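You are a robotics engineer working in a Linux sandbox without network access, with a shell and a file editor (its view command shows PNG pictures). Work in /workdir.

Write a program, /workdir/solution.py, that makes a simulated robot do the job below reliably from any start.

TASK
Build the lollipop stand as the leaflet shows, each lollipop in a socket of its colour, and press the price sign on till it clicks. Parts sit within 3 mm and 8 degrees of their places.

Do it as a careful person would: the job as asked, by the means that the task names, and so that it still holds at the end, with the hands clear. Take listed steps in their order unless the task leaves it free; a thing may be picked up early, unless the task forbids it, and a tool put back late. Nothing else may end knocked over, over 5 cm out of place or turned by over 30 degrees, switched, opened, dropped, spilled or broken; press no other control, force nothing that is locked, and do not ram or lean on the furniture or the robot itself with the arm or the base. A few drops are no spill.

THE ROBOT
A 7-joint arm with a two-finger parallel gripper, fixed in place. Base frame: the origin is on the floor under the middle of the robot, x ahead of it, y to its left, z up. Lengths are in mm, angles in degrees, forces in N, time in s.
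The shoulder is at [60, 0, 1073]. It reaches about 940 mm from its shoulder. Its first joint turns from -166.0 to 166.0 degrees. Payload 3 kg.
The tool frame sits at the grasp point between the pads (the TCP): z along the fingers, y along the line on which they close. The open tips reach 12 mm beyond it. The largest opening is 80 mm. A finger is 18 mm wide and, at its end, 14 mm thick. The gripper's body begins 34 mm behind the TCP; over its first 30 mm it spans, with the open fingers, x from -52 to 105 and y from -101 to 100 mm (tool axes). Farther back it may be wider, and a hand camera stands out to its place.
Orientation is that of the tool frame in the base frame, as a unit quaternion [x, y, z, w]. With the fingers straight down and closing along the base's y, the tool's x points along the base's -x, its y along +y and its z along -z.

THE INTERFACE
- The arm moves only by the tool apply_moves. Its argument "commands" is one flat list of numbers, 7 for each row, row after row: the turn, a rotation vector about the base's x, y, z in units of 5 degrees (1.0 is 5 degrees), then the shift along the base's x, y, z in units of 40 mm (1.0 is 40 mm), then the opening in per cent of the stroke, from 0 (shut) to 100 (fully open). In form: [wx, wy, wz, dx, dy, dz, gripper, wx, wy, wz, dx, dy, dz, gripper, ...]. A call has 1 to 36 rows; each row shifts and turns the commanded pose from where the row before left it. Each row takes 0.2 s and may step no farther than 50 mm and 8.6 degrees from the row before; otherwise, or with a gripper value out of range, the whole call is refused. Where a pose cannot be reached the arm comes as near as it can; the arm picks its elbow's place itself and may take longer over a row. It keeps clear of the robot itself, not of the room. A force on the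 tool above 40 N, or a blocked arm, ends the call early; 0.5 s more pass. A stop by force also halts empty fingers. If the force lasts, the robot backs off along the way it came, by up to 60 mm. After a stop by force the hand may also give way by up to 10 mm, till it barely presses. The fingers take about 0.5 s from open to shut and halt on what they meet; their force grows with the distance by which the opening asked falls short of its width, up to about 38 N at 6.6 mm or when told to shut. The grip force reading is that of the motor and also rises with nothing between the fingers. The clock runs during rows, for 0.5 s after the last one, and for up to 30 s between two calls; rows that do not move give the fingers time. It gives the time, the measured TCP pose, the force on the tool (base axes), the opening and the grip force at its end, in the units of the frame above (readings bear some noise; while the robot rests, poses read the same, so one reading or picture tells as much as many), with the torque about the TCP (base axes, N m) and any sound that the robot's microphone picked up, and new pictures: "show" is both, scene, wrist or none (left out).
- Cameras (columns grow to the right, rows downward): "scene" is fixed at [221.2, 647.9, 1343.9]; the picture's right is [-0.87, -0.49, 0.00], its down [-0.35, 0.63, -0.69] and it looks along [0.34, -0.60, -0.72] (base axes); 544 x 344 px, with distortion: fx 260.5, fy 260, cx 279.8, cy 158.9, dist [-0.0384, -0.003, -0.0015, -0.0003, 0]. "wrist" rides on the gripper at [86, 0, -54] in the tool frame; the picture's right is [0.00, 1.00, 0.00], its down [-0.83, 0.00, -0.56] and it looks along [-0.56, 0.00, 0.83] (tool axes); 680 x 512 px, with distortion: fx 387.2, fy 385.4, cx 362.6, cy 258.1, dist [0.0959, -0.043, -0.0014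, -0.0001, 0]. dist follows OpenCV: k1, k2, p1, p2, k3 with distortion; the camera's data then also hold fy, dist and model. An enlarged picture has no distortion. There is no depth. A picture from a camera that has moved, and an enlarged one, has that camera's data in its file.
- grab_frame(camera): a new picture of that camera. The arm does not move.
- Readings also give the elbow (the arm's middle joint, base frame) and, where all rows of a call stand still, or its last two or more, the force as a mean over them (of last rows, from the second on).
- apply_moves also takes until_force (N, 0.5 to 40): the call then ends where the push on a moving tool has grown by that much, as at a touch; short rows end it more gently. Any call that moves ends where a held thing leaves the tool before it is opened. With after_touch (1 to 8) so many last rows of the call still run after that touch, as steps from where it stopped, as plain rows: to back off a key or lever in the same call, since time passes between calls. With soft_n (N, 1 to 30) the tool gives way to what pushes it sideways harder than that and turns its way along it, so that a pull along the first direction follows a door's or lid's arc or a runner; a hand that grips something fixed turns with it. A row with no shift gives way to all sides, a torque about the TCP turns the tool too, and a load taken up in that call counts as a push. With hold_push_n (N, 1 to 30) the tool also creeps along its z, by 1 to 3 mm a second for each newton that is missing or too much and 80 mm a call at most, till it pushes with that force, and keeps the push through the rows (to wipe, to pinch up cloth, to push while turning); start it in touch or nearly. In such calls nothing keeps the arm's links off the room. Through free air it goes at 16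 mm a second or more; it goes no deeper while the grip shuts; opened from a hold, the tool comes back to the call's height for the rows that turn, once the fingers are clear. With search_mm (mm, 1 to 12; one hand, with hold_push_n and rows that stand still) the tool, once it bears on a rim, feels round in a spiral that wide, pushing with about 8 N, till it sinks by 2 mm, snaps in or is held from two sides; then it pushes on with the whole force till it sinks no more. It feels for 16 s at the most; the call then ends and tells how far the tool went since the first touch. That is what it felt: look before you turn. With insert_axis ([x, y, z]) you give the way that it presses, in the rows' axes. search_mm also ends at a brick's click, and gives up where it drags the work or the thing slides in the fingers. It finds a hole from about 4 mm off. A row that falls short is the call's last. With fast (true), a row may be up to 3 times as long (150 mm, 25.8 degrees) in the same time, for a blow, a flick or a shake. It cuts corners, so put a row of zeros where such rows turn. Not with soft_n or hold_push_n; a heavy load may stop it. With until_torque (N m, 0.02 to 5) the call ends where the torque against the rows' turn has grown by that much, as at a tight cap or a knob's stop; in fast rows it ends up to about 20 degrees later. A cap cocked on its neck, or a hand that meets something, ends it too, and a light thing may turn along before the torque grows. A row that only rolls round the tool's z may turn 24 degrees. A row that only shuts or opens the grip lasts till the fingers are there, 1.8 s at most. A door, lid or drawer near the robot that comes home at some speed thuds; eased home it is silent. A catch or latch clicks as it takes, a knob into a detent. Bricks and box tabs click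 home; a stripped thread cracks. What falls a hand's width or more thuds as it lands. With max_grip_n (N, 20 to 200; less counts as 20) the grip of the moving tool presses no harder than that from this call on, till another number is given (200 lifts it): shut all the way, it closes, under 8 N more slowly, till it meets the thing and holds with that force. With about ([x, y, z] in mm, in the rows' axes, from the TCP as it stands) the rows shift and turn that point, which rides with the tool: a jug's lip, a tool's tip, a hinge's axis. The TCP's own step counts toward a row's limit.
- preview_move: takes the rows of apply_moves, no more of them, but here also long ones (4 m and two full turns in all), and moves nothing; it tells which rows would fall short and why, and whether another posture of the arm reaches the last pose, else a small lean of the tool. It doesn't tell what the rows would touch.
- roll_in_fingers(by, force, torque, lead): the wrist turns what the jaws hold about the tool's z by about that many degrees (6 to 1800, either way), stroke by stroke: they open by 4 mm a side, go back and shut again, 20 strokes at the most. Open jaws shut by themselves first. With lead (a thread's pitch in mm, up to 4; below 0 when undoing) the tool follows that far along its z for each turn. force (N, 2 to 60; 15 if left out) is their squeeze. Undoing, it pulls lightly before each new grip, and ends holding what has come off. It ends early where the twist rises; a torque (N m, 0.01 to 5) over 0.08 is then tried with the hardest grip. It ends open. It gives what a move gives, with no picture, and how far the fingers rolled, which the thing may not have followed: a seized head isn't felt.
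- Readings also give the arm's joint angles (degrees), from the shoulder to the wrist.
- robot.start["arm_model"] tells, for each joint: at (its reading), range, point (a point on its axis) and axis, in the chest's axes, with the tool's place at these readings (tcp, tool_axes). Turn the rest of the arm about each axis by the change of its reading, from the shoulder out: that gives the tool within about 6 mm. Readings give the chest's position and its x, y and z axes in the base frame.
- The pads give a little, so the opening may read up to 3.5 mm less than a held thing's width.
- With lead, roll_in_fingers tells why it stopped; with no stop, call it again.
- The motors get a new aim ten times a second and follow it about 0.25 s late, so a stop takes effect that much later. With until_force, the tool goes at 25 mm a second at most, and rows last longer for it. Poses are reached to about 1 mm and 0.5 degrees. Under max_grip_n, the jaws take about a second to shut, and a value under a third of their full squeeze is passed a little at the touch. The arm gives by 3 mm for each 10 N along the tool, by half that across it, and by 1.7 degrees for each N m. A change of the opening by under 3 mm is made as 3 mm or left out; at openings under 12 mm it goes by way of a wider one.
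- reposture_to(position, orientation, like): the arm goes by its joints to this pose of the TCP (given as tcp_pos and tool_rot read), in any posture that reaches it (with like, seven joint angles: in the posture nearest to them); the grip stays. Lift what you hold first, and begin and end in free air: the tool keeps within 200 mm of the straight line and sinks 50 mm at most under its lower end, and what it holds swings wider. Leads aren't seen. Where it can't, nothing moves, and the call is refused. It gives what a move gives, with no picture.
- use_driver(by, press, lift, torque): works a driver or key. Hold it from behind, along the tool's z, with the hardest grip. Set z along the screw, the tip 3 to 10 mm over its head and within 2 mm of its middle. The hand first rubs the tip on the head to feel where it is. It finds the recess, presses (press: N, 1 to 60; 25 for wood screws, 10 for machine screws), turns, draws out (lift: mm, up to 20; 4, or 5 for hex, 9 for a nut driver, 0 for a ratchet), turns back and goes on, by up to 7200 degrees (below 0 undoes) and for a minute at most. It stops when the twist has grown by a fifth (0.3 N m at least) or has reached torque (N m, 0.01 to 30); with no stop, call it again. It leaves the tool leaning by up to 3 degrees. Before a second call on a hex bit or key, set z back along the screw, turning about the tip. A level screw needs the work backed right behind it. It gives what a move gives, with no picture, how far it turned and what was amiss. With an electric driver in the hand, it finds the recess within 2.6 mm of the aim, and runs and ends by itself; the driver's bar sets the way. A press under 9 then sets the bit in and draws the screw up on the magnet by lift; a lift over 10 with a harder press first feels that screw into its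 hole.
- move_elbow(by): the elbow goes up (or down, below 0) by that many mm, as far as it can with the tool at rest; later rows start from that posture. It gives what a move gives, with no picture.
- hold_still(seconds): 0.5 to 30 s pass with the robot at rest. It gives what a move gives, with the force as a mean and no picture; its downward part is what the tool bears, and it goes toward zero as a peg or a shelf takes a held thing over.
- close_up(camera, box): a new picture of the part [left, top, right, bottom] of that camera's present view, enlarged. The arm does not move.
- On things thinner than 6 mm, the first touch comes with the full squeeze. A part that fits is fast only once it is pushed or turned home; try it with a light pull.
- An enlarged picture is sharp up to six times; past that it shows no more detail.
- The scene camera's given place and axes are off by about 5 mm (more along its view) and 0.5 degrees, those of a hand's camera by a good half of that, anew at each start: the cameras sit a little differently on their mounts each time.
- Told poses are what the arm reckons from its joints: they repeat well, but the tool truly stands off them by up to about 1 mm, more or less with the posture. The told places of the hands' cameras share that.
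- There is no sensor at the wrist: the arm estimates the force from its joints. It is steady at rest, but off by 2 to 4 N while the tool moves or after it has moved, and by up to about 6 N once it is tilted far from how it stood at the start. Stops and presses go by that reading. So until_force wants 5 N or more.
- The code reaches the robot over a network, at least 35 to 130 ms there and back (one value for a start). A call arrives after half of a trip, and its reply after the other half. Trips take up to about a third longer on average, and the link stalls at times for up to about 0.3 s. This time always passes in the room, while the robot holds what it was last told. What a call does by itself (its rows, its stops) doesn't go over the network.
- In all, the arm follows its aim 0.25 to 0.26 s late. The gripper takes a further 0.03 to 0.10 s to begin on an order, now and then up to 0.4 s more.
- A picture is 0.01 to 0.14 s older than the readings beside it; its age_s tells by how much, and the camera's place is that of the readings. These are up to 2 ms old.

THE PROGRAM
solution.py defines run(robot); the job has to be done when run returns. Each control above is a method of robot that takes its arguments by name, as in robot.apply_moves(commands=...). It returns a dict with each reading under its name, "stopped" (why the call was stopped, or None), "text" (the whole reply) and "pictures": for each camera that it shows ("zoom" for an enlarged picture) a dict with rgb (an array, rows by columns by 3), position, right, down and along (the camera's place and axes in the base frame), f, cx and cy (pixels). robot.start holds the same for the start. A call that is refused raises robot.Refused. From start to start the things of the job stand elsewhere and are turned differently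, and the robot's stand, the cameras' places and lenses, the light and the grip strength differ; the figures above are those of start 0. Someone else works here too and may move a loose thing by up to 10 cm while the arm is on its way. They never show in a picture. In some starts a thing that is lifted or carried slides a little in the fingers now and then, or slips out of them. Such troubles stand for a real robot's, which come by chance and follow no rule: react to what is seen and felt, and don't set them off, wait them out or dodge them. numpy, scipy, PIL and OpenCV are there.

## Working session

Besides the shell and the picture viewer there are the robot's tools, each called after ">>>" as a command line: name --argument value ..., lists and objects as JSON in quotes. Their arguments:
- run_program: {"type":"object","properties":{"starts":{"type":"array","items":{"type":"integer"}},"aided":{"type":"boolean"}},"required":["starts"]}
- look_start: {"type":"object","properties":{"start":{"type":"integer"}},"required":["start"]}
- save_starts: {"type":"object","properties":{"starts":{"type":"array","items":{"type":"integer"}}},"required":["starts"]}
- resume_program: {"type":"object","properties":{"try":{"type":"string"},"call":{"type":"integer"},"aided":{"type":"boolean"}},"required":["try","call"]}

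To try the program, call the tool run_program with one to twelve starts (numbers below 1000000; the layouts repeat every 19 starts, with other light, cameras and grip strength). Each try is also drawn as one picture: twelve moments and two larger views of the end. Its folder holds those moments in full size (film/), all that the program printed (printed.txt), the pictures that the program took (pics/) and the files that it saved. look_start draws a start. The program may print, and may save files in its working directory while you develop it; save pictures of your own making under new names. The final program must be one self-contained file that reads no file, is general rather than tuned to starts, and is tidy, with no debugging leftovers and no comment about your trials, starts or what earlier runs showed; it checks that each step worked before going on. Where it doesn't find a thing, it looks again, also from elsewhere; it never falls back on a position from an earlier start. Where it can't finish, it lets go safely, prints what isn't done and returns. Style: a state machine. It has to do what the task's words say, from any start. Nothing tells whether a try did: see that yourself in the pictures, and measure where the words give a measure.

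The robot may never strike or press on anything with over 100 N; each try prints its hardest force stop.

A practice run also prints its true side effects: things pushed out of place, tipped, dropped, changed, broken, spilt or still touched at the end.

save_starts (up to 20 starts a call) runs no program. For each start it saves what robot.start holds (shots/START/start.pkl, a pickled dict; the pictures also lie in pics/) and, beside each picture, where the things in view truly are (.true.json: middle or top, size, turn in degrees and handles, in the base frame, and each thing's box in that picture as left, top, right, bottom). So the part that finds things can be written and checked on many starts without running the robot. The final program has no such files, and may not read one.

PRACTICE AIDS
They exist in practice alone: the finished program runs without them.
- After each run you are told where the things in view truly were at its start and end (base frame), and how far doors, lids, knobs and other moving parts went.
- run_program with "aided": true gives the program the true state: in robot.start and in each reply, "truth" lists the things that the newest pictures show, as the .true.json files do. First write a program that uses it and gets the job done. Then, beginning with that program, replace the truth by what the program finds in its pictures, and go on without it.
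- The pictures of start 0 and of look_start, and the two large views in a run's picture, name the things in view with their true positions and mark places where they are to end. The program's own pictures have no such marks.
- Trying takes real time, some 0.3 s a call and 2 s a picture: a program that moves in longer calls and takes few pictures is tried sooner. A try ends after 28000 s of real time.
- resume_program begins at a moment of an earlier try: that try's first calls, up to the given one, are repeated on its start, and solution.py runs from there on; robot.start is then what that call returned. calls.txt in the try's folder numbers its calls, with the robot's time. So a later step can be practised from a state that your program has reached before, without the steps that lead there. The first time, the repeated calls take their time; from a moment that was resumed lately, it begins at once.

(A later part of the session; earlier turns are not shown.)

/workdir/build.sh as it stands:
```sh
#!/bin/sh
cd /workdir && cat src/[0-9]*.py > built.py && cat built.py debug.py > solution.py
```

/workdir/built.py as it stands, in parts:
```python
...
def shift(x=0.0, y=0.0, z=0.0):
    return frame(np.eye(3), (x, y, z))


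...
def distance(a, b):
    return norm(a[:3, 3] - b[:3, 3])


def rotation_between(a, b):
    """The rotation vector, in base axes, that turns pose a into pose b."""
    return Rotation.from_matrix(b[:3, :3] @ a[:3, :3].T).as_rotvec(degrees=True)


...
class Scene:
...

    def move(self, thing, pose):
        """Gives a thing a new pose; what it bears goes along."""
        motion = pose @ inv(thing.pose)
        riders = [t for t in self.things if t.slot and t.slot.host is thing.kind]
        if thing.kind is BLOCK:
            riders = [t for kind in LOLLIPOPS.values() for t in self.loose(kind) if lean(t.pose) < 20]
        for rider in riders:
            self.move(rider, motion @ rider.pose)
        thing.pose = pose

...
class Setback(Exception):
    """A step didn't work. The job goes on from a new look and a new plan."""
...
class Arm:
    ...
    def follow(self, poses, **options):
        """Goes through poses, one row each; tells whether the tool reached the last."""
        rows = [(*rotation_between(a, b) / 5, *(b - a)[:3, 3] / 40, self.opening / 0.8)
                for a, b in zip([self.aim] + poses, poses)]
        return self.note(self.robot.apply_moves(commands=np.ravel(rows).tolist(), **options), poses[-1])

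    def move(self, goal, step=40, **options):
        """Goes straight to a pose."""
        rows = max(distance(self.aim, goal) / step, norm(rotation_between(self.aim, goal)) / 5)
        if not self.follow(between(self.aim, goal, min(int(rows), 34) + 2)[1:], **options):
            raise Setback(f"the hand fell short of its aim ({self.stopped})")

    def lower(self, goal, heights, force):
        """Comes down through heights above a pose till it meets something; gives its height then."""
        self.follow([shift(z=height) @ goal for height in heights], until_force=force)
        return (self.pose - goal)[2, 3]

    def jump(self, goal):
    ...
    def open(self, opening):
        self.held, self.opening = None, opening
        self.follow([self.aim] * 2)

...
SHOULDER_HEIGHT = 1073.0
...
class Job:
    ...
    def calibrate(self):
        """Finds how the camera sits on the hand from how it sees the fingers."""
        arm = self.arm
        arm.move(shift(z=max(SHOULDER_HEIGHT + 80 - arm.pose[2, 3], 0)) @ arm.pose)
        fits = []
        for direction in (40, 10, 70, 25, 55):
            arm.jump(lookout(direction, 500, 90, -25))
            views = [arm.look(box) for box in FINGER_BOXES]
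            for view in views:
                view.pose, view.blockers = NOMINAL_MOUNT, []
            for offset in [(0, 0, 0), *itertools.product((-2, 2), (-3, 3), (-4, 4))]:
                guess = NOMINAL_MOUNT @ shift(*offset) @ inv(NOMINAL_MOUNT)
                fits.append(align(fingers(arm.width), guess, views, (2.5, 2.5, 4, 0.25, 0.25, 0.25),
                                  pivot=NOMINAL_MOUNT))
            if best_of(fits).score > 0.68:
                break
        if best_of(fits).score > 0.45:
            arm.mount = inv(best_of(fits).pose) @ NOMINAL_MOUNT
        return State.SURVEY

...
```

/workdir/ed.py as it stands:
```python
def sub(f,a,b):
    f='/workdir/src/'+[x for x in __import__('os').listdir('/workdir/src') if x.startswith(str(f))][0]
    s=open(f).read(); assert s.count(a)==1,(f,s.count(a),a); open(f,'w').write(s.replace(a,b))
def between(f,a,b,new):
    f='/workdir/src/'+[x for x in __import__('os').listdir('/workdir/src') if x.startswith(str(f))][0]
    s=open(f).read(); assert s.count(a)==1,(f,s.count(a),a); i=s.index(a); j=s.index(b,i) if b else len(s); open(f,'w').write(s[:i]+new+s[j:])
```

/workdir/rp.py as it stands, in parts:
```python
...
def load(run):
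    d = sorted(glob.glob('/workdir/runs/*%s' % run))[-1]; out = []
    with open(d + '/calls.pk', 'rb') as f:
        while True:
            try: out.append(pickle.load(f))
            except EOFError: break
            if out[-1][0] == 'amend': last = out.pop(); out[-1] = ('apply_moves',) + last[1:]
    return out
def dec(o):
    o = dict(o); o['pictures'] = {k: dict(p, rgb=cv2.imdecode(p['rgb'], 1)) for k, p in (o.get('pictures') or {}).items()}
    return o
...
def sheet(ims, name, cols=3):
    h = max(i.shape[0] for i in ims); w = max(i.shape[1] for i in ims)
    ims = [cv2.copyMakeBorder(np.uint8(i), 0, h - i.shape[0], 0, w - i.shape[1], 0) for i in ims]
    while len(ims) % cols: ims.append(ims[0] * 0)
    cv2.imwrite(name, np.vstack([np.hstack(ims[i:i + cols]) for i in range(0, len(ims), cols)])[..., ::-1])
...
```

```bash
cd /workdir && head -8 runs/020_start45/log.txt | cut -c1-200; python - <<'E'
import pickle,glob
from rp import *
c=load('020_start45'); s=c[0][2]; print(s['tcp_pos'],s['tool_rot'],s['joint angles'],s['elbow'] if 'elbow' in s else '')
sheet([p['rgb'] for p in dec(s)['pictures'].values()],'tmp/v.png',2)
for f in sorted(glob.glob('shots/*/start.pkl'),key=lambda f:int(f.split('/')[1])):
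    s=pickle.load(open(f,'rb')); print(f.split('/')[1],np.round(s['tcp_pos']),s['tool_rot'],np.round(s['joint angles']))
E
for d in runs/01[79]* runs/020*; do echo $d $(grep -m1 "^ #1 " $d/log.txt | cut -c1-110); done
```

```text
== CALIBRATE cpu 1 
 #1 apply 4 t=0.7 -78.6 410.1 1021.7 F 0.1 1.7 -1.0 w 80.0 q 77 -19 31 144 12 53 100 stopped in row 1: the arm was blocked (arm near the robot's body); the commanded pose is now the measured one 
!! Setback the hand fell short of its aim (stopped in row 1: the arm was blocked (arm near the robot's body); the commanded pose is now the measured one)
== RECOVER cpu 1 
== CALIBRATE cpu 1 
 #2 apply 4 t=1.4 -78.5 410.2 1021.6 F -1.2 1.9 1.2 w 80.0 q 77 -19 31 144 12 53 100 stopped in row 1: the arm was blocked (arm near the robot's body); the commanded pose is now the measured one 
!! Setback the hand fell short of its aim (stopped in row 1: the arm was blocked (arm near the robot's body); the commanded pose is now the measured one)
== RECOVER cpu 1 
[-78.5, 410.1, 1021.6] [0.0, 1.0, 0.001, 0.001] [77.3, -18.8, 30.8, 143.9, 11.8, 52.9, 99.6] [11.0, -25.0, 1395.0]
0 [ 524.  -71. 1044.] [0.0, 1.0, 0.0, 0.0] [  2. -12. -10. 136.  -2.  56.  -7.]
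1 [ 488.   92. 1044.] [-0.001, 1.0, -0.001, 0.001] [ 12. -17.   0. 141.   0.  56.  12.]
2 [ 120.  526. 1005.] [0.0, 1.0, 0.0, 0.0] [ 83.   1.   0. 127.   0.  51.  84.]
3 [ 401.   87. 1103.] [0.001, 1.0, 0.0, 0.0] [ 13. -37.   1. 148.   1.  68.  14.]
4 [ 304.  392. 1092.] [0.0, 1.0, 0.0, 0.0] [ 70. -16. -11. 132.  -4.  63.  61.]
5 [ 363.  310. 1064.] [0.0, 1.0, 0.001, 0.001] [ 46. -19.   0. 140.   0.  59.  46.]
6 [-156.  473. 1093.] [-0.001, 1.0, 0.0, 0.0] [ 70.  -8.  43. 122.   6.  64. 110.]
7 [ 149.  399. 1044.] [0.0, 1.0, 0.001, 0.0] [ 76. -22.   2. 146.   1.  56.  77.]
8 [ 402.  272. 1062.] [-0.001, 1.0, 0.0, 0.001] [ 36. -18.   2. 140.   1.  58.  38.]
9 [ 440.   66. 1062.] [0.0, 1.0, 0.0, 0.0] [  9. -28.   1. 148.   0.  60.  10.]
10 [ 521.  -20. 1098.] [0.0, 1.0, 0.0, 0.0] [ -1. -16.  -1. 132.  -0.  64.  -2.]
11 [ 377.  306. 1007.] [0.0, 1.0, 0.0, 0.0] [ 43. -14.   1. 144.   0.  50.  44.]
12 [ 145.  451. 1109.] [0.0, 1.0, 0.0, 0.0] [ 78. -17.   1. 131.   0.  66.  79.]
13 [ 506.   -2. 1015.] [0.0, 1.0, 0.0, 0.0] [  0. -13.  -0. 142.  -0.  51.  -0.]
14 [ 401.  138. 1103.] [0.0, 1.0, -0.001, -0.001] [ 20. -34.   2. 146.   1.  68.  21.]
15 [  -5.  533. 1038.] [0.0, 1.0, 0.0, 0.0] [ 96.   0.   1. 124.   0.  56.  97.]
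16 [ 330.  412. 1070.] [0.0, 1.0, 0.0, 0.0] [ 57.  -9.   0. 129.   0.  60.  57.]
17 [ 464. -160. 1010.] [0.0, 1.0, 0.0, 0.0] [ 10. -17. -31. 144. -11.  51. -13.]
18 [ 212.  348. 1027.] [0.0, 1.0, -0.001, -0.001] [ 65. -26.   1. 152.   1.  54.  66.]
runs/017_start24 #1 apply 3 t=1.2 478.4 213.7 1153.4 F -0.2 -1.0 0.6 w 80.0 q 26 -16 1 124 0 72 27
runs/017_start25 #1 apply 4 t=1.5 27.2 486.1 1153.3 F 1.1 -0.3 -1.4 w 79.9 q 54 -17 36 121 10 73 86
runs/017_start26 #1 apply 4 t=1.4 108.5 475.0 1153.8 F 0.4 -0.2 -1.2 w 80.1 q 70 -15 13 123 4 72 81
runs/017_start27 #1 apply 2 t=1.0 382.9 297.1 1153.4 F 1.6 1.0 -1.6 w 80.2 q 41 -22 1 129 0 72 42
runs/017_start28 #1 apply 3 t=1.2 549.8 -53.3 1152.8 F -0.3 -0.4 -0.1 w 80.2 q 7 -12 -12 120 -3 72 -4
runs/017_start29 #1 apply 4 t=1.4 455.3 36.6 1153.4 F -1.1 1.8 -1.1 w 80.1 q 5 -29 0 136 0 74 5
runs/017_start30 #1 apply 4 t=1.4 -48.2 407.1 1152.8 F -0.7 -0.9 -1.2 w 80.1 q 73 -28 27 132 13 74 94
runs/017_start31 #1 apply 2 t=1.0 115.0 518.3 1152.9 F -0.6 0.0 0.3 w 80.0 q 76 -7 8 115 1 73 83
runs/019_start31 #1 apply 2 t=1.0 115.0 518.1 1153.1 F -0.6 0.5 0.1 w 80.0 q 76 -7 8 115 1 73 83
runs/019_start32 #1 apply 3 t=1.2 471.4 251.8 1152.4 F 0.5 -2.3 0.3 w 80.0 q 31 -14 1 122 0 72 31
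runs/019_start33 #1 apply 3 t=1.2 406.3 264.3 1153.3 F 0.0 -0.1 0.7 w 79.9 q 35 -22 2 130 1 73 37
runs/019_start34 #1 apply 2 t=1.0 -32.9 396.5 1153.4 F 1.0 0.6 -0.5 w 79.9 q 70 -31 28 134 14 75 90
runs/019_start35 #1 apply 4 t=1.4 250.2 367.0 1154.1 F -1.8 -0.3 -0.4 w 80.0 q 60 -26 2 133 1 73 62
runs/019_start36 #1 apply 2 t=1.0 304.0 -249.7 1152.9 F 1.5 -2.3 0.8 w 79.9 q -32 -39 -11 142 -7 77 -39
runs/019_start37 #1 apply 2 t=1.0 227.9 462.6 1153.5 F 1.5 1.0 1.1 w 80.1 q 68 -12 1 120 0 72 70
runs/019_start38 #1 apply 3 t=1.2 522.6 -75.8 1153.5 F -0.9 0.5 -0.6 w 80.0 q 1 -17 -9 124 -3 72 -7
runs/019_start39 #1 apply 4 t=1.4 472.3 162.3 1153.5 F -0.3 -0.8 -1.2 w 79.9 q 20 -21 1 129 0 72 21
runs/019_start40 #1 apply 2 t=1.0 398.3 237.8 1153.5 F 0.1 -1.1 1.1 w 80.0 q 34 -26 1 133 0 73 35
runs/020_start36 #1 apply 2 t=1.0 304.0 -249.7 1153.5 F 2.2 -1.7 0.6 w 79.9 q -32 -39 -11 142 -7 77 -39
runs/020_start41 #1 apply 3 t=1.2 423.2 258.3 1153.0 F 0.7 -0.4 -0.3 w 80.0 q 34 -20 2 128 1 72 35
runs/020_start42 #1 apply 3 t=1.2 414.7 140.5 1153.1 F -0.3 -0.8 0.3 w 80.0 q 20 -32 1 138 1 74 21
runs/020_start43 #1 apply 3 t=1.2 520.8 -22.5 1152.6 F 1.2 -0.5 -1.8 w 80.0 q -1 -18 -1 126 -0 72 -2
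runs/020_start44 #1 apply 4 t=1.4 -116.9 424.1 1154.1 F -0.3 1.3 -0.5 w 80.0 q 98 -19 13 126 4 72 109
runs/020_start45 #1 apply 4 t=0.7 -78.6 410.1 1021.7 F 0.1 1.7 -1.0 w 80.0 q 77 -19 31 144 12 53 100 stopped in row 1: the arm
```

View /workdir/tmp/v.png

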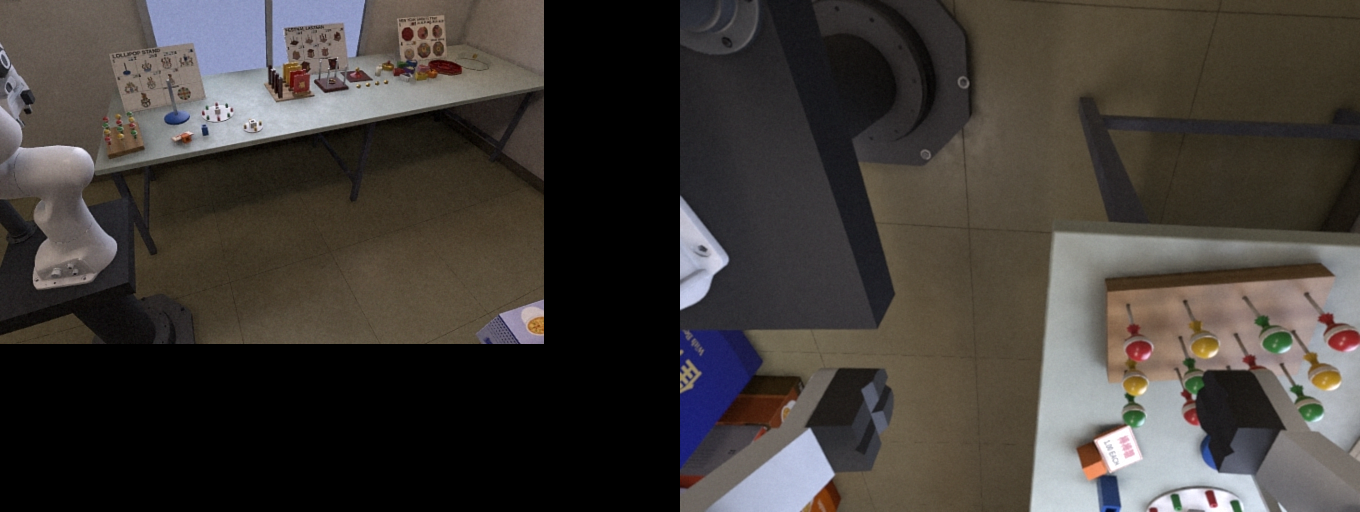

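```bash
cd /workdir && ls runs/020_start45/film | head -20; python - <<'E'
import cv2,glob,pickle,numpy as np
from rp import *
s=load('020_start45')[0][2]; print({k:v for k,v in s['pictures']['scene'].items() if k in('position','along')}); print(s['text'][:1500])
for f in sorted(glob.glob('shots/*/start.pkl'),key=lambda f:int(f.split('/')[1])):
    s=pickle.load(open(f,'rb')); print(np.round(s['pictures']['scene']['position']),end=' ')
im=cv2.imread('runs/020_start45/film.png'); print(im.shape); cv2.imwrite('tmp/v.png',cv2.resize(im,None,fx=0.7,fy=0.7,interpolation=cv2.INTER_AREA))
E
```

```text
00_0s.png
01_0s.png
02_6s.png
03_6s.png
04_6s.png
05_11s.png
06_11s.png
07_17s.png
08_17s.png
09_17s.png
10_22s.png
11_22s.png
{'position': array([ 401. , -647.5, 1504.3]), 'along': array([ 0.2912,  0.7145, -0.6361])}
t: 0.0
tcp_pos: [-78.5, 410.1, 1021.6]
tool_rot: [0.0, 1.0, 0.001, 0.001]
ft_force: [0.0, 0.0, 0.0]
wrist_torque: [0.0, 0.0, 0.0]
gripper_width: 80.0
grasp_force: 0.0
joint angles: [77.3, -18.8, 30.8, 143.9, 11.8, 52.9, 99.6]
elbow: [11.0, -25.0, 1395.0]
chest position: [-0.1, 0.1, 1072.9]
chest axes: [[1.0, 0.0, 0.0], [0.0, 1.0, 0.0], [0.0, 0.0, 1.0]]
[ 221.  648. 1344.] [  53.  649. 1504.] [ 399. -497. 1344.] [ 222. -648. 1344.] [  51.  648. 1344.] [ 402. -498. 1504.] [ 219.  499. 1503.] [ 399. -497. 1345.] [ 401.  648. 1344.] [  52. -650. 1504.] [ 221.  648. 1344.] [ 222.  650. 1504.] [ 399.  648. 1344.] [  50. -647. 1345.] [  50.  499. 1503.] [  51.  500. 1503.] [  50.  649. 1503.] [  53.  500. 1344.] [ 400. -497. 1345.] (1000, 1280, 3)
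```

View /workdir/tmp/v.png

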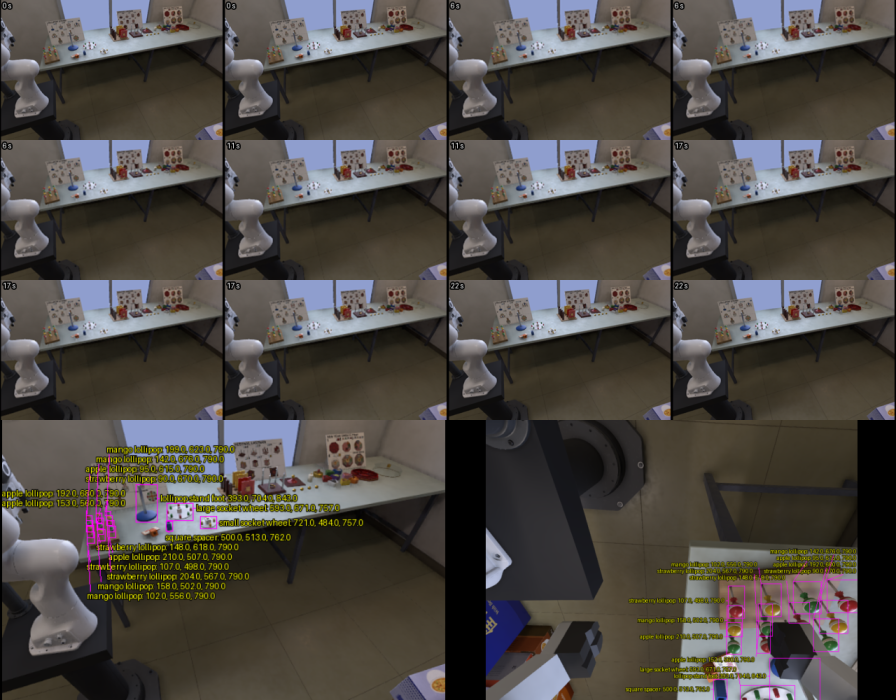

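```bash
cd /workdir && cat > solution.py <<'E'
import numpy as np
def run(robot):
    for d in [(0,0,1),(0,0,-1),(1,0,0),(-1,0,0),(0,1,0),(0,-1,0),(.3,0,.9),(0,.3,.9),(.3,.3,.9),(.6,0,.8),(0,.6,.8)]:
        r=robot.preview_move(commands=[0,0,0,*[0.8*x for x in d],100]*4)
        print(d,r['text'][:130].replace('\n',' | '))
    for d in [(0,0,0.1),(0,0,1),(.1,.1,.9),(.3,.3,.9)]:
        r=robot.apply_moves(commands=[0,0,0,*[0.8*x for x in d],100]*4); print(d,r['tcp_pos'],r['stopped'])
E
```

```text
(no output)
```

>>> resume_program --try "020_start45" --call 1

```text
start 45: the program ran to its end; ended at 8 s after 15 calls; force stops 0; side effects: none; picture: runs/021_start45/film.png
truly, at the start (base frame, mm): lollipop stand foot middle [393.0, 704.0, 843.0], turned 14.0 degrees; large socket wheel middle [593.0, 671.0, 757.0], turned -8.0 degrees; square spacer middle [500.0, 513.0, 762.0], turned 84.0 degrees; small socket wheel middle [721.0, 484.0, 757.0], turned 2.0 degrees; strawberry lollipop middle [148.0, 618.0, 790.0], turned -174.0 degrees; apple lollipop middle [210.0, 507.0, 790.0], turned -174.0 degrees; strawberry lollipop middle [90.0, 670.0, 790.0], turned -174.0 degrees; apple lollipop middle [153.0, 560.0, 790.0], turned -174.0 degrees; strawberry lollipop middle [107.0, 498.0, 790.0], turned -174.0 degrees; apple lollipop middle [192.0, 680.0, 790.0], turned -174.0 degrees; strawberry lollipop middle [204.0, 567.0, 790.0], turned -174.0 degrees; apple lollipop middle [95.0, 615.0, 790.0], turned -174.0 degrees; mango lollipop middle [158.0, 502.0, 790.0], turned -174.0 degrees; mango lollipop middle [142.0, 676.0, 790.0], turned -174.0 degrees; mango lollipop middle [102.0, 556.0, 790.0], turned -174.0 degrees; mango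 lollipop middle [199.0, 623.0, 790.0], turned -174.0 degrees
truly, at the end (base frame, mm): lollipop stand foot middle [393.0, 704.0, 843.0], turned 14.0 degrees; large socket wheel middle [593.0, 671.0, 757.0], turned -8.0 degrees; square spacer middle [500.0, 513.0, 762.0], turned 84.0 degrees; small socket wheel middle [721.0, 484.0, 757.0], turned 2.0 degrees; strawberry lollipop middle [148.0, 618.0, 790.0], turned -174.0 degrees; apple lollipop middle [210.0, 507.0, 790.0], turned -174.0 degrees; strawberry lollipop middle [90.0, 670.0, 790.0], turned -174.0 degrees; apple lollipop middle [153.0, 560.0, 790.0], turned -174.0 degrees; strawberry lollipop middle [107.0, 498.0, 790.0], turned -174.0 degrees; apple lollipop middle [192.0, 680.0, 790.0], turned -174.0 degrees; strawberry lollipop middle [204.0, 567.0, 790.0], turned -174.0 degrees; apple lollipop middle [95.0, 615.0, 790.0], turned -174.0 degrees; mango lollipop middle [158.0, 502.0, 790.0], turned -174.0 degrees; mango lollipop middle [142.0, 676.0, 790.0], turned -174.0 degrees; mango lollipop middle [102.0, 556.0, 790.0], turned -174.0 degrees; mango lollipop middle [199.0, 623.0, 790.0], turned -174.0 degrees
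(0, 0, 1) every row is in reach
(0, 0, -1) every row is in reach
(1, 0, 0) every row is in reach
(-1, 0, 0) would fall short: row 3, 4 (row 3: the arm would meet the robot's body; short by 32.0 mm and 0.0 degrees; another posture of the a
(0, 1, 0) every row is in reach
(0, -1, 0) would fall short: row 3, 4 (row 3: the arm would meet the robot's body; short by 32.0 mm and 0.0 degrees; no clear posture reaches
(0.3, 0, 0.9) every row is in reach
(0, 0.3, 0.9) every row is in reach
(0.3, 0.3, 0.9) every row is in reach
(0.6, 0, 0.8) every row is in reach
(0, 0.6, 0.8) every row is in reach
(0, 0, 0.1) [-78.7, 409.7, 1034.5] None
(0, 0, 1) [-78.3, 409.7, 1162.6] None
(0.1, 0.1, 0.9) [-67.5, 420.7, 1260.5] None
(0.3, 0.3, 0.9) [-59.9, 428.9, 1283.9] None
```

```bash
cd /workdir && python - <<'E'
from ed import *
between(55,'    def move(self','    def lower(self','''    def move(self, goal, step=40, **options):
        """Goes straight to a pose; in short steps if the arm balks near the robot's body."""
        for length in (step, 3):
            rows = max(distance(self.aim, goal) / length, norm(rotation_between(self.aim, goal)) / 5)
            if self.follow(between(self.aim, goal, min(int(rows), 35) + 2)[1:], **options):
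                return
            if "body" not in (self.stopped or ""):
                break
        raise Setback(f"the hand fell short of its aim ({self.stopped})")

''')
sub(60,'''        arm.move(shift(z=max(SHOULDER_HEIGHT + 80 - arm.pose[2, 3], 0)) @ arm.pose)
''','''        forward = 15 * (self.setbacks % 4)
        arm.move(shift(forward, 0, max(SHOULDER_HEIGHT + 80 - arm.pose[2, 3], 0)) @ arm.pose)
''')
E
./build.sh; python lg.py 020_start36 020_start41 020_start42 020_start43 020_start44 | grep -v "seated.* s0.[0-3]" | grep -v "slipped\|refresh\|refit_grip" | cut -c1-150; grep -h "seated" runs/020_start4[123]/log.txt | head -0
python - <<'E'
from rp import *
ims=[]
for r in ('020_start41','020_start42','020_start43'):
    c=load(r); ns=[i for i,x in enumerate(c) if x[0]=='grab_frame']
    print(r,ns[-6:])
E
```

```text
##### /workdir/runs/020_start36
#41 PLACE ('large wheel', 'cost 4.1', 'slot') !! DROP large wheel from 21
#43 SEARCH
#45 STUDY
#188 PLACE ('red lollipop', 'cost 2.4', 'slot') !! DROP red lollipop from 54
#190 SEARCH
#213 ('spacer', 'cost 9.5', 'slot')
#221 PICK ('spacer', 'cost 9.5', 'slot') !! DROP spacer from 30
#223 SEARCH
#225 ('spacer', 'cost 10.2', 'slot')
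#247 ('small wheel', 'cost 9.2', 'slot')
#280 SEARCH
#366 ('price sign', 'cost 9.1', 'slot')
##### /workdir/runs/020_start41
#41 PLACE ('large wheel', 'cost 2.9', 'slot') !! DROP large wheel from 24
#43 SEARCH
#45 STUDY
#47 ('spacer', 'cost 3.6', 'table')
#55 PICK ('spacer', 'cost 3.6', 'table') !! DROP spacer from 33
#57 SEARCH
#59 ('spacer', 'cost 5.2', 'table')
#76 ('price sign', 'cost 2.5', 'table')
#101 PICK ('green lollipop', 'cost 1.7', 'slot') !! DROP green lollipop from 38
#103 SEARCH
#199 SEARCH
#253 SEARCH
#290 SEARCH
#292 GIVE_UP
##### /workdir/runs/020_start42
#95 PICK ('green lollipop', 'cost 2.4', 'slot') !! DROP green lollipop from 36
#97 SEARCH
#128 PICK ('red lollipop', 'cost 2.1', 'slot') !! DROP red lollipop from 35
#130 SEARCH
#165 PLACE ('red lollipop', 'cost 3.5', 'slot') !! DROP red lollipop from 54
#167 SEARCH
#229 SEARCH
#231 ('foot', 'cost 0.1', 'table')
#245 STUDY
#247 GIVE_UP
##### /workdir/runs/020_start43
#24 ('foot', 'cost 0.4', 'table')
#28 PICK ('foot', 'cost 0.4', 'table') !! Setback the foot or a neighbour isn't where it was
#32 STUDY     refit foot s0.08 n173 at 724.6 320.2 738.7 d -3.1 12.1 -0.0 0.0 -0.0 -0.6
#36 ('foot', 'cost 0.4', 'table')
#76 ('price sign', 'cost 6.8', 'table')
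#129 PLACE ('green lollipop', 'cost 2.8', 'slot') !! DROP green lollipop from 53
#131 SEARCH
#190 PLACE ('red lollipop', 'cost 3.6', 'slot') !! DROP red lollipop from 53
#192 SEARCH
#206 PLACE ('green lollipop', 'cost 1.1', 'slot') !! DROP green lollipop from 55
#208 SEARCH
#250 SEARCH
#254 GIVE_UP
##### /workdir/runs/020_start44
#47 ('spacer', 'cost 7.1', 'table')
#55 PICK ('spacer', 'cost 7.1', 'table') !! DROP spacer from 31
#57 SEARCH
#59 ('spacer', 'cost 8.0', 'table')
#72 PLACE ('spacer', 'cost 8.0', 'table') !! DROP spacer from 30
#74 SEARCH
#76 ('price sign', 'cost 10.1', 'table')
#93 ('foot', 'cost 0.1', 'table')
#165 PLACE ('red lollipop', 'cost 2.4', 'slot') !! DROP red lollipop from 54
#167 SEARCH
#294 ('small wheel', 'cost 9.4', 'slot')
#390 SEARCH
020_start41 [268, 276, 278, 280, 287, 292]
020_start42 [223, 225, 231, 233, 235, 247]
020_start43 [235, 237, 244, 246, 252, 254]
```

```bash
cd /workdir && ls && cat build.sh && wc -l src/*.py && cat src/10_geometry.py src/20_shapes.py
```

```text
at.py
build.sh
built.py
debug.py
dev.py
ed.py
exp1.py
fault.py
geo.py
kin0.py
lg.py
lib0.py
m1.py
m2.py
m3.py
m4.py
mont.py
pics
pk.py
rp.py
runs
shots
solution.py
src
src_v4
start0
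t1.py
t10.py
t11.py
t12.py
t13.py
t14.py
t15.py
t16.py
t17.py
t2.py
t20.py
t3.py
t4.py
t5.py
t6.py
t7.py
t8.py
t9.py
tmp
#!/bin/sh
cd /workdir && cat src/[0-9]*.py > built.py && cat built.py debug.py > solution.py
   86 src/10_geometry.py
  164 src/20_shapes.py
  211 src/30_vision.py
  162 src/40_kinds.py
  326 src/45_scene.py
  366 src/50_plan.py
  101 src/55_arm.py
  442 src/60_job.py
 1858 total
"""Builds the lollipop stand: wheels, lollipops, spacer and price sign on the foot's pole.

Lengths are in mm and angles in degrees. A pose is a 4x4 matrix, in the base frame unless
its name or comment says otherwise. Things are found by fitting the edges of their shapes
to pictures of the wrist camera; `Job` at the end of the file is the state machine.
"""
import copy
import itertools
from collections import Counter, namedtuple
from dataclasses import dataclass
from enum import Enum
from functools import lru_cache, partial

import cv2
import numpy as np
from numpy.linalg import inv, norm
from scipy.ndimage import gaussian_filter1d
from scipy.spatial import ConvexHull, cKDTree
from scipy.spatial.transform import Rotation

# ---------------------------------------------------------------------------- geometry

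UP = np.array([0.0, 0.0, 1.0])


def unit(vectors):
    return vectors / (norm(vectors, axis=-1, keepdims=True) + 1e-12)


def frame(rotation, position):
    pose = np.eye(4)
    pose[:3, :3], pose[:3, 3] = rotation, position
    return pose


def shift(x=0.0, y=0.0, z=0.0):
    return frame(np.eye(3), (x, y, z))


def turn(axis, angle):
    return frame(Rotation.from_euler(axis, angle, degrees=True).as_matrix(), 0)


def twist(six):
    """The pose given by a shift (first three) and a rotation vector (last three)."""
    return frame(Rotation.from_rotvec(np.radians(six[3:])).as_matrix(), six[:3])


def apply(pose, points):
    return np.asarray(points, float) @ pose[:3, :3].T + pose[:3, 3]


def heading(vectors):
    return np.degrees(np.arctan2(vectors[..., 1], vectors[..., 0]))


def level(angle):
    """The level unit vector with that heading."""
    return turn("z", angle)[:3, 0]


def wrap(angle, period=360.0):
    return (angle + period / 2) % period - period / 2


def lean(pose):
    """The angle between a pose's z axis and the vertical."""
    return np.degrees(np.arccos(np.clip(pose[2, 2], -1, 1)))


def upright(pose):
    return shift(*pose[:3, 3]) @ turn("z", heading(pose[:, 0]))


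def distance(a, b):
    return norm(a[:3, 3] - b[:3, 3])


def rotation_between(a, b):
    """The rotation vector, in base axes, that turns pose a into pose b."""
    return Rotation.from_matrix(b[:3, :3] @ a[:3, :3].T).as_rotvec(degrees=True)


def close(a, b, length, angle):
    return distance(a, b) < length and norm(rotation_between(a, b)) < angle


# ---------------------------------------------------------------------------- shapes

# Hue, tolerance of the hue, least and greatest saturation.
COLOURS = {
    "red": (-3, 16, 0.42, 2.0),
    "green": (125, 36, 0.27, 2.0),
    "yellow": (49, 14, 0.52, 2.0),
    "blue": (219, 13, 0.44, 2.0),
    "orange": (21, 9, 0.62, 2.0),
    "wood": (30, 9, 0.20, 0.70),
    "warm wood": (29, 8, 0.34, 0.70),
    "white": (0, 200, -1.0, 0.30),
}
ANY = "any"  # A piece whose edges are sought by contrast alone.
BULK = "bulk"  # A piece that hides and blocks, but whose edges aren't sought.


def box(x, y, z):
    return np.array(list(itertools.product(x, y, z)), float)


def lathe(profile, sides=24):
    """Corners of the body that a list of (radius, height) sweeps round z."""
    angles = (np.arange(sides) + 0.5) * 2 * np.pi / sides
    return np.array([(r * np.cos(a), r * np.sin(a), z) for r, z in profile for a in angles])


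def square(profile):
    """Corners of the square column with a list of (half width, height)."""
    return lathe([(half * np.sqrt(2), z) for half, z in profile], 4)


class Shape:
    """A rigid thing made of convex pieces, each given as (corners, colour)."""

    def __init__(self, pieces):
        self.pieces = pieces
        self.hulls = []
        samples = []
        for index, (corners, colour) in enumerate(pieces):
            hull = ConvexHull(corners)
            middle = corners.mean(0)
            planes = np.unique(hull.equations.round(5), axis=0)
            self.hulls.append((planes, middle, norm(corners - middle, axis=1).max()))
            code = list(COLOURS).index(colour) if colour in COLOURS else -1 - (colour == BULK)
            samples += [np.r_[row, index, code] for row in self._edge_samples(hull)]
        samples = np.array(samples)
        self.points, self.tangents, self.face_a, self.face_b = np.split(samples[:, :12], 4, 1)
        self.spacing = samples[:, 12]
        self.piece, self.colour = samples[:, 13:].astype(int).T
        self.rank = np.arange(len(samples)) * 0.618034 % 1
        self.middle = (self.points.min(0) + self.points.max(0)) / 2
        self.radius = norm(self.points - self.middle, axis=1).max()
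        self.cloud = self.points[np.unique(self.points // 7, axis=0, return_index=True)[1]]

    @staticmethod
    def _edge_samples(hull):
        """Points about 1 mm apart on a hull's edges, with direction, faces and spacing."""
        normals = hull.equations[:, :3]
        for face, neighbours in enumerate(hull.neighbors):
            for opposite, other in enumerate(neighbours):
                if other > face and normals[face] @ normals[other] < 0.9995:
                    a, b = hull.points[np.delete(hull.simplices[face], opposite)]
                    length = norm(b - a)
                    count = int(np.ceil(length))
                    rest = np.r_[(b - a) / length, normals[face], normals[other], length / count]
                    for i in range(count):
                        yield np.r_[a + (b - a) * (i + 0.5) / count, rest]

    def edges_seen_from(self, eye):
        """Indices of the samples on outlines and creases, and the colour inside each."""
        sight = eye - self.points
        front_a = (self.face_a * sight).sum(1) > 0
        front_b = (self.face_b * sight).sum(1) > 0
        outline = front_a != front_b
        crease = front_a & front_b & ((self.face_a * self.face_b).sum(1) < 0.9)
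        chosen = np.flatnonzero((outline | crease) & (self.colour > -2))
        return chosen, np.where(outline[chosen], self.colour[chosen], -1)

    def hides(self, points, eye, margin, owners=None):
        """Which points the shape, grown by the margin, hides from the eye (own frame)."""
        hidden = np.zeros(len(points), bool)
        sight = eye - points
        rays = unit(sight)
        for index, (planes, middle, radius) in enumerate(self.hulls):
            near = ~hidden & (norm(np.cross(rays, middle - eye), axis=1) < radius + margin)
            if owners is not None:
                near &= owners != index
            if not near.any():
                continue
            room = margin - planes[:, 3] - points[near] @ planes[:, :3].T
            pace = sight[near] @ planes[:, :3].T + 1e-9
            enters = np.where(pace < 0, room / pace, 0).max(1)
            leaves = np.where(pace > 0, room / pace, 1).min(1)
            hidden[near] = np.maximum(enters, 0) < np.minimum(leaves, 1)
        return hidden


POLE_TOP = 205.0
LARGE_SEAT = 21.5  # Heights of the parts' undersides on the stand, above the table.
SPACER_SEAT = LARGE_SEAT + 35
SMALL_SEAT = SPACER_SEAT + 45
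SIGN_SEAT = 186.0
SIGN_HEIGHT = 86.2
SOCKET_FLOOR, SOCKET_TOP = 5.0, 25.0  # Above a wheel's underside.
BALL_RADIUS = 12.5
STICK = 75.5  # From a lollipop's tip to the middle of its ball, which is its origin.
BALL_IN_BLOCK = 81.5
BLOCK_TOP = 24.0
HOLES = list(itertools.product((-51.5, 0, 51.5), (-87, -29, 29, 87)))
LARGE_SOCKETS = [(colour, turn("z", 45 * i) @ shift(72))
                 for i, colour in enumerate(["red", "green"] * 4)]
SMALL_SOCKETS = [("yellow", turn("z", 90 * i) @ shift(38)) for i in range(4)]
SIGN_LYING = shift(-15, 0, 21.9) @ turn("z", 90) @ turn("x", 103.2)  # Plate towards +x.


def foot_shape(pole):
    disc = lathe([(62, 0), (62, 10), (58, 12), (40, 16), (10, LARGE_SEAT)], 48)
    return Shape([(disc, "blue"), (square([(7, 20), (7, POLE_TOP - 4), (4.8, POLE_TOP)]), pole)])


def wheel_shape(radius, sockets):
    socket = lathe([(7.5, SOCKET_FLOOR), (6.5, SOCKET_TOP)])
    return Shape([(lathe([(radius, 0), (radius, 5)], 32), BULK), (square([(14, 5), (14, 35)]), ANY)]
                 + [(apply(place, socket), colour) for colour, place in sockets])


def lollipop_shape(top, rest):
    """`top` and `rest` tell how the edges of the ball's upper half and all others are sought."""
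    arc = np.linspace(0.21, 1.45, 9)
    dome = lathe(zip(BALL_RADIUS * np.cos(arc), BALL_RADIUS * np.sin(arc)))
    return Shape([
        (dome, top),
        (dome * [1, 1, -1], rest),
        (lathe([(13, -2.6), (13, 2.6)]), BULK),  # The wrapper's band and frill.
        (lathe([(3, -11), (7.5, -24)], 12), BULK),
        (lathe([(2, -24), (2, 1.2 - STICK), (1, -STICK)], 16), rest),
    ])


def tip_shape():
    """The rounded end of a lollipop's stick, in the lollipop's frame."""
    arc = np.linspace(0, 1.2, 4)
    end = [(2, 7 - STICK), *zip(2 * np.cos(arc), 2 - 2 * np.sin(arc) - STICK)]
    return Shape([(lathe(end, 16), "white"), (lathe([(2.3, 6 - STICK), (2.3, 9 - STICK)]), BULK)])


def sign_shape():
    """Origin under the cap, z up the sign, x along its plate."""
    return Shape([(square([(16, 0), (16, 28), (12, 31.7)]), "orange"),
                  (box((-44.9, 44.9), (-2.4, 2.4), (31.7, SIGN_HEIGHT)), ANY)])


@lru_cache(maxsize=64)
def fingers(width):
    """Both fingers at an opening, in the tool frame."""
    across, along = (-8.8, 8.8), (-5.73, 9.39)
    beam = np.vstack([box(across, (7.8, 14.25), along[:1]), box((-10.5, 10.5), (22, 36), (-36,))])
    finger = [(box(across, (0, 9.43), along), ANY), (box(across, (9.43, 14.25), along), ANY),
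              (beam, BULK)]
    return Shape([((corners + [0, width / 2, 0]) * [1, side, 1], colour)
                  for corners, colour in finger for side in (1, -1)])
```

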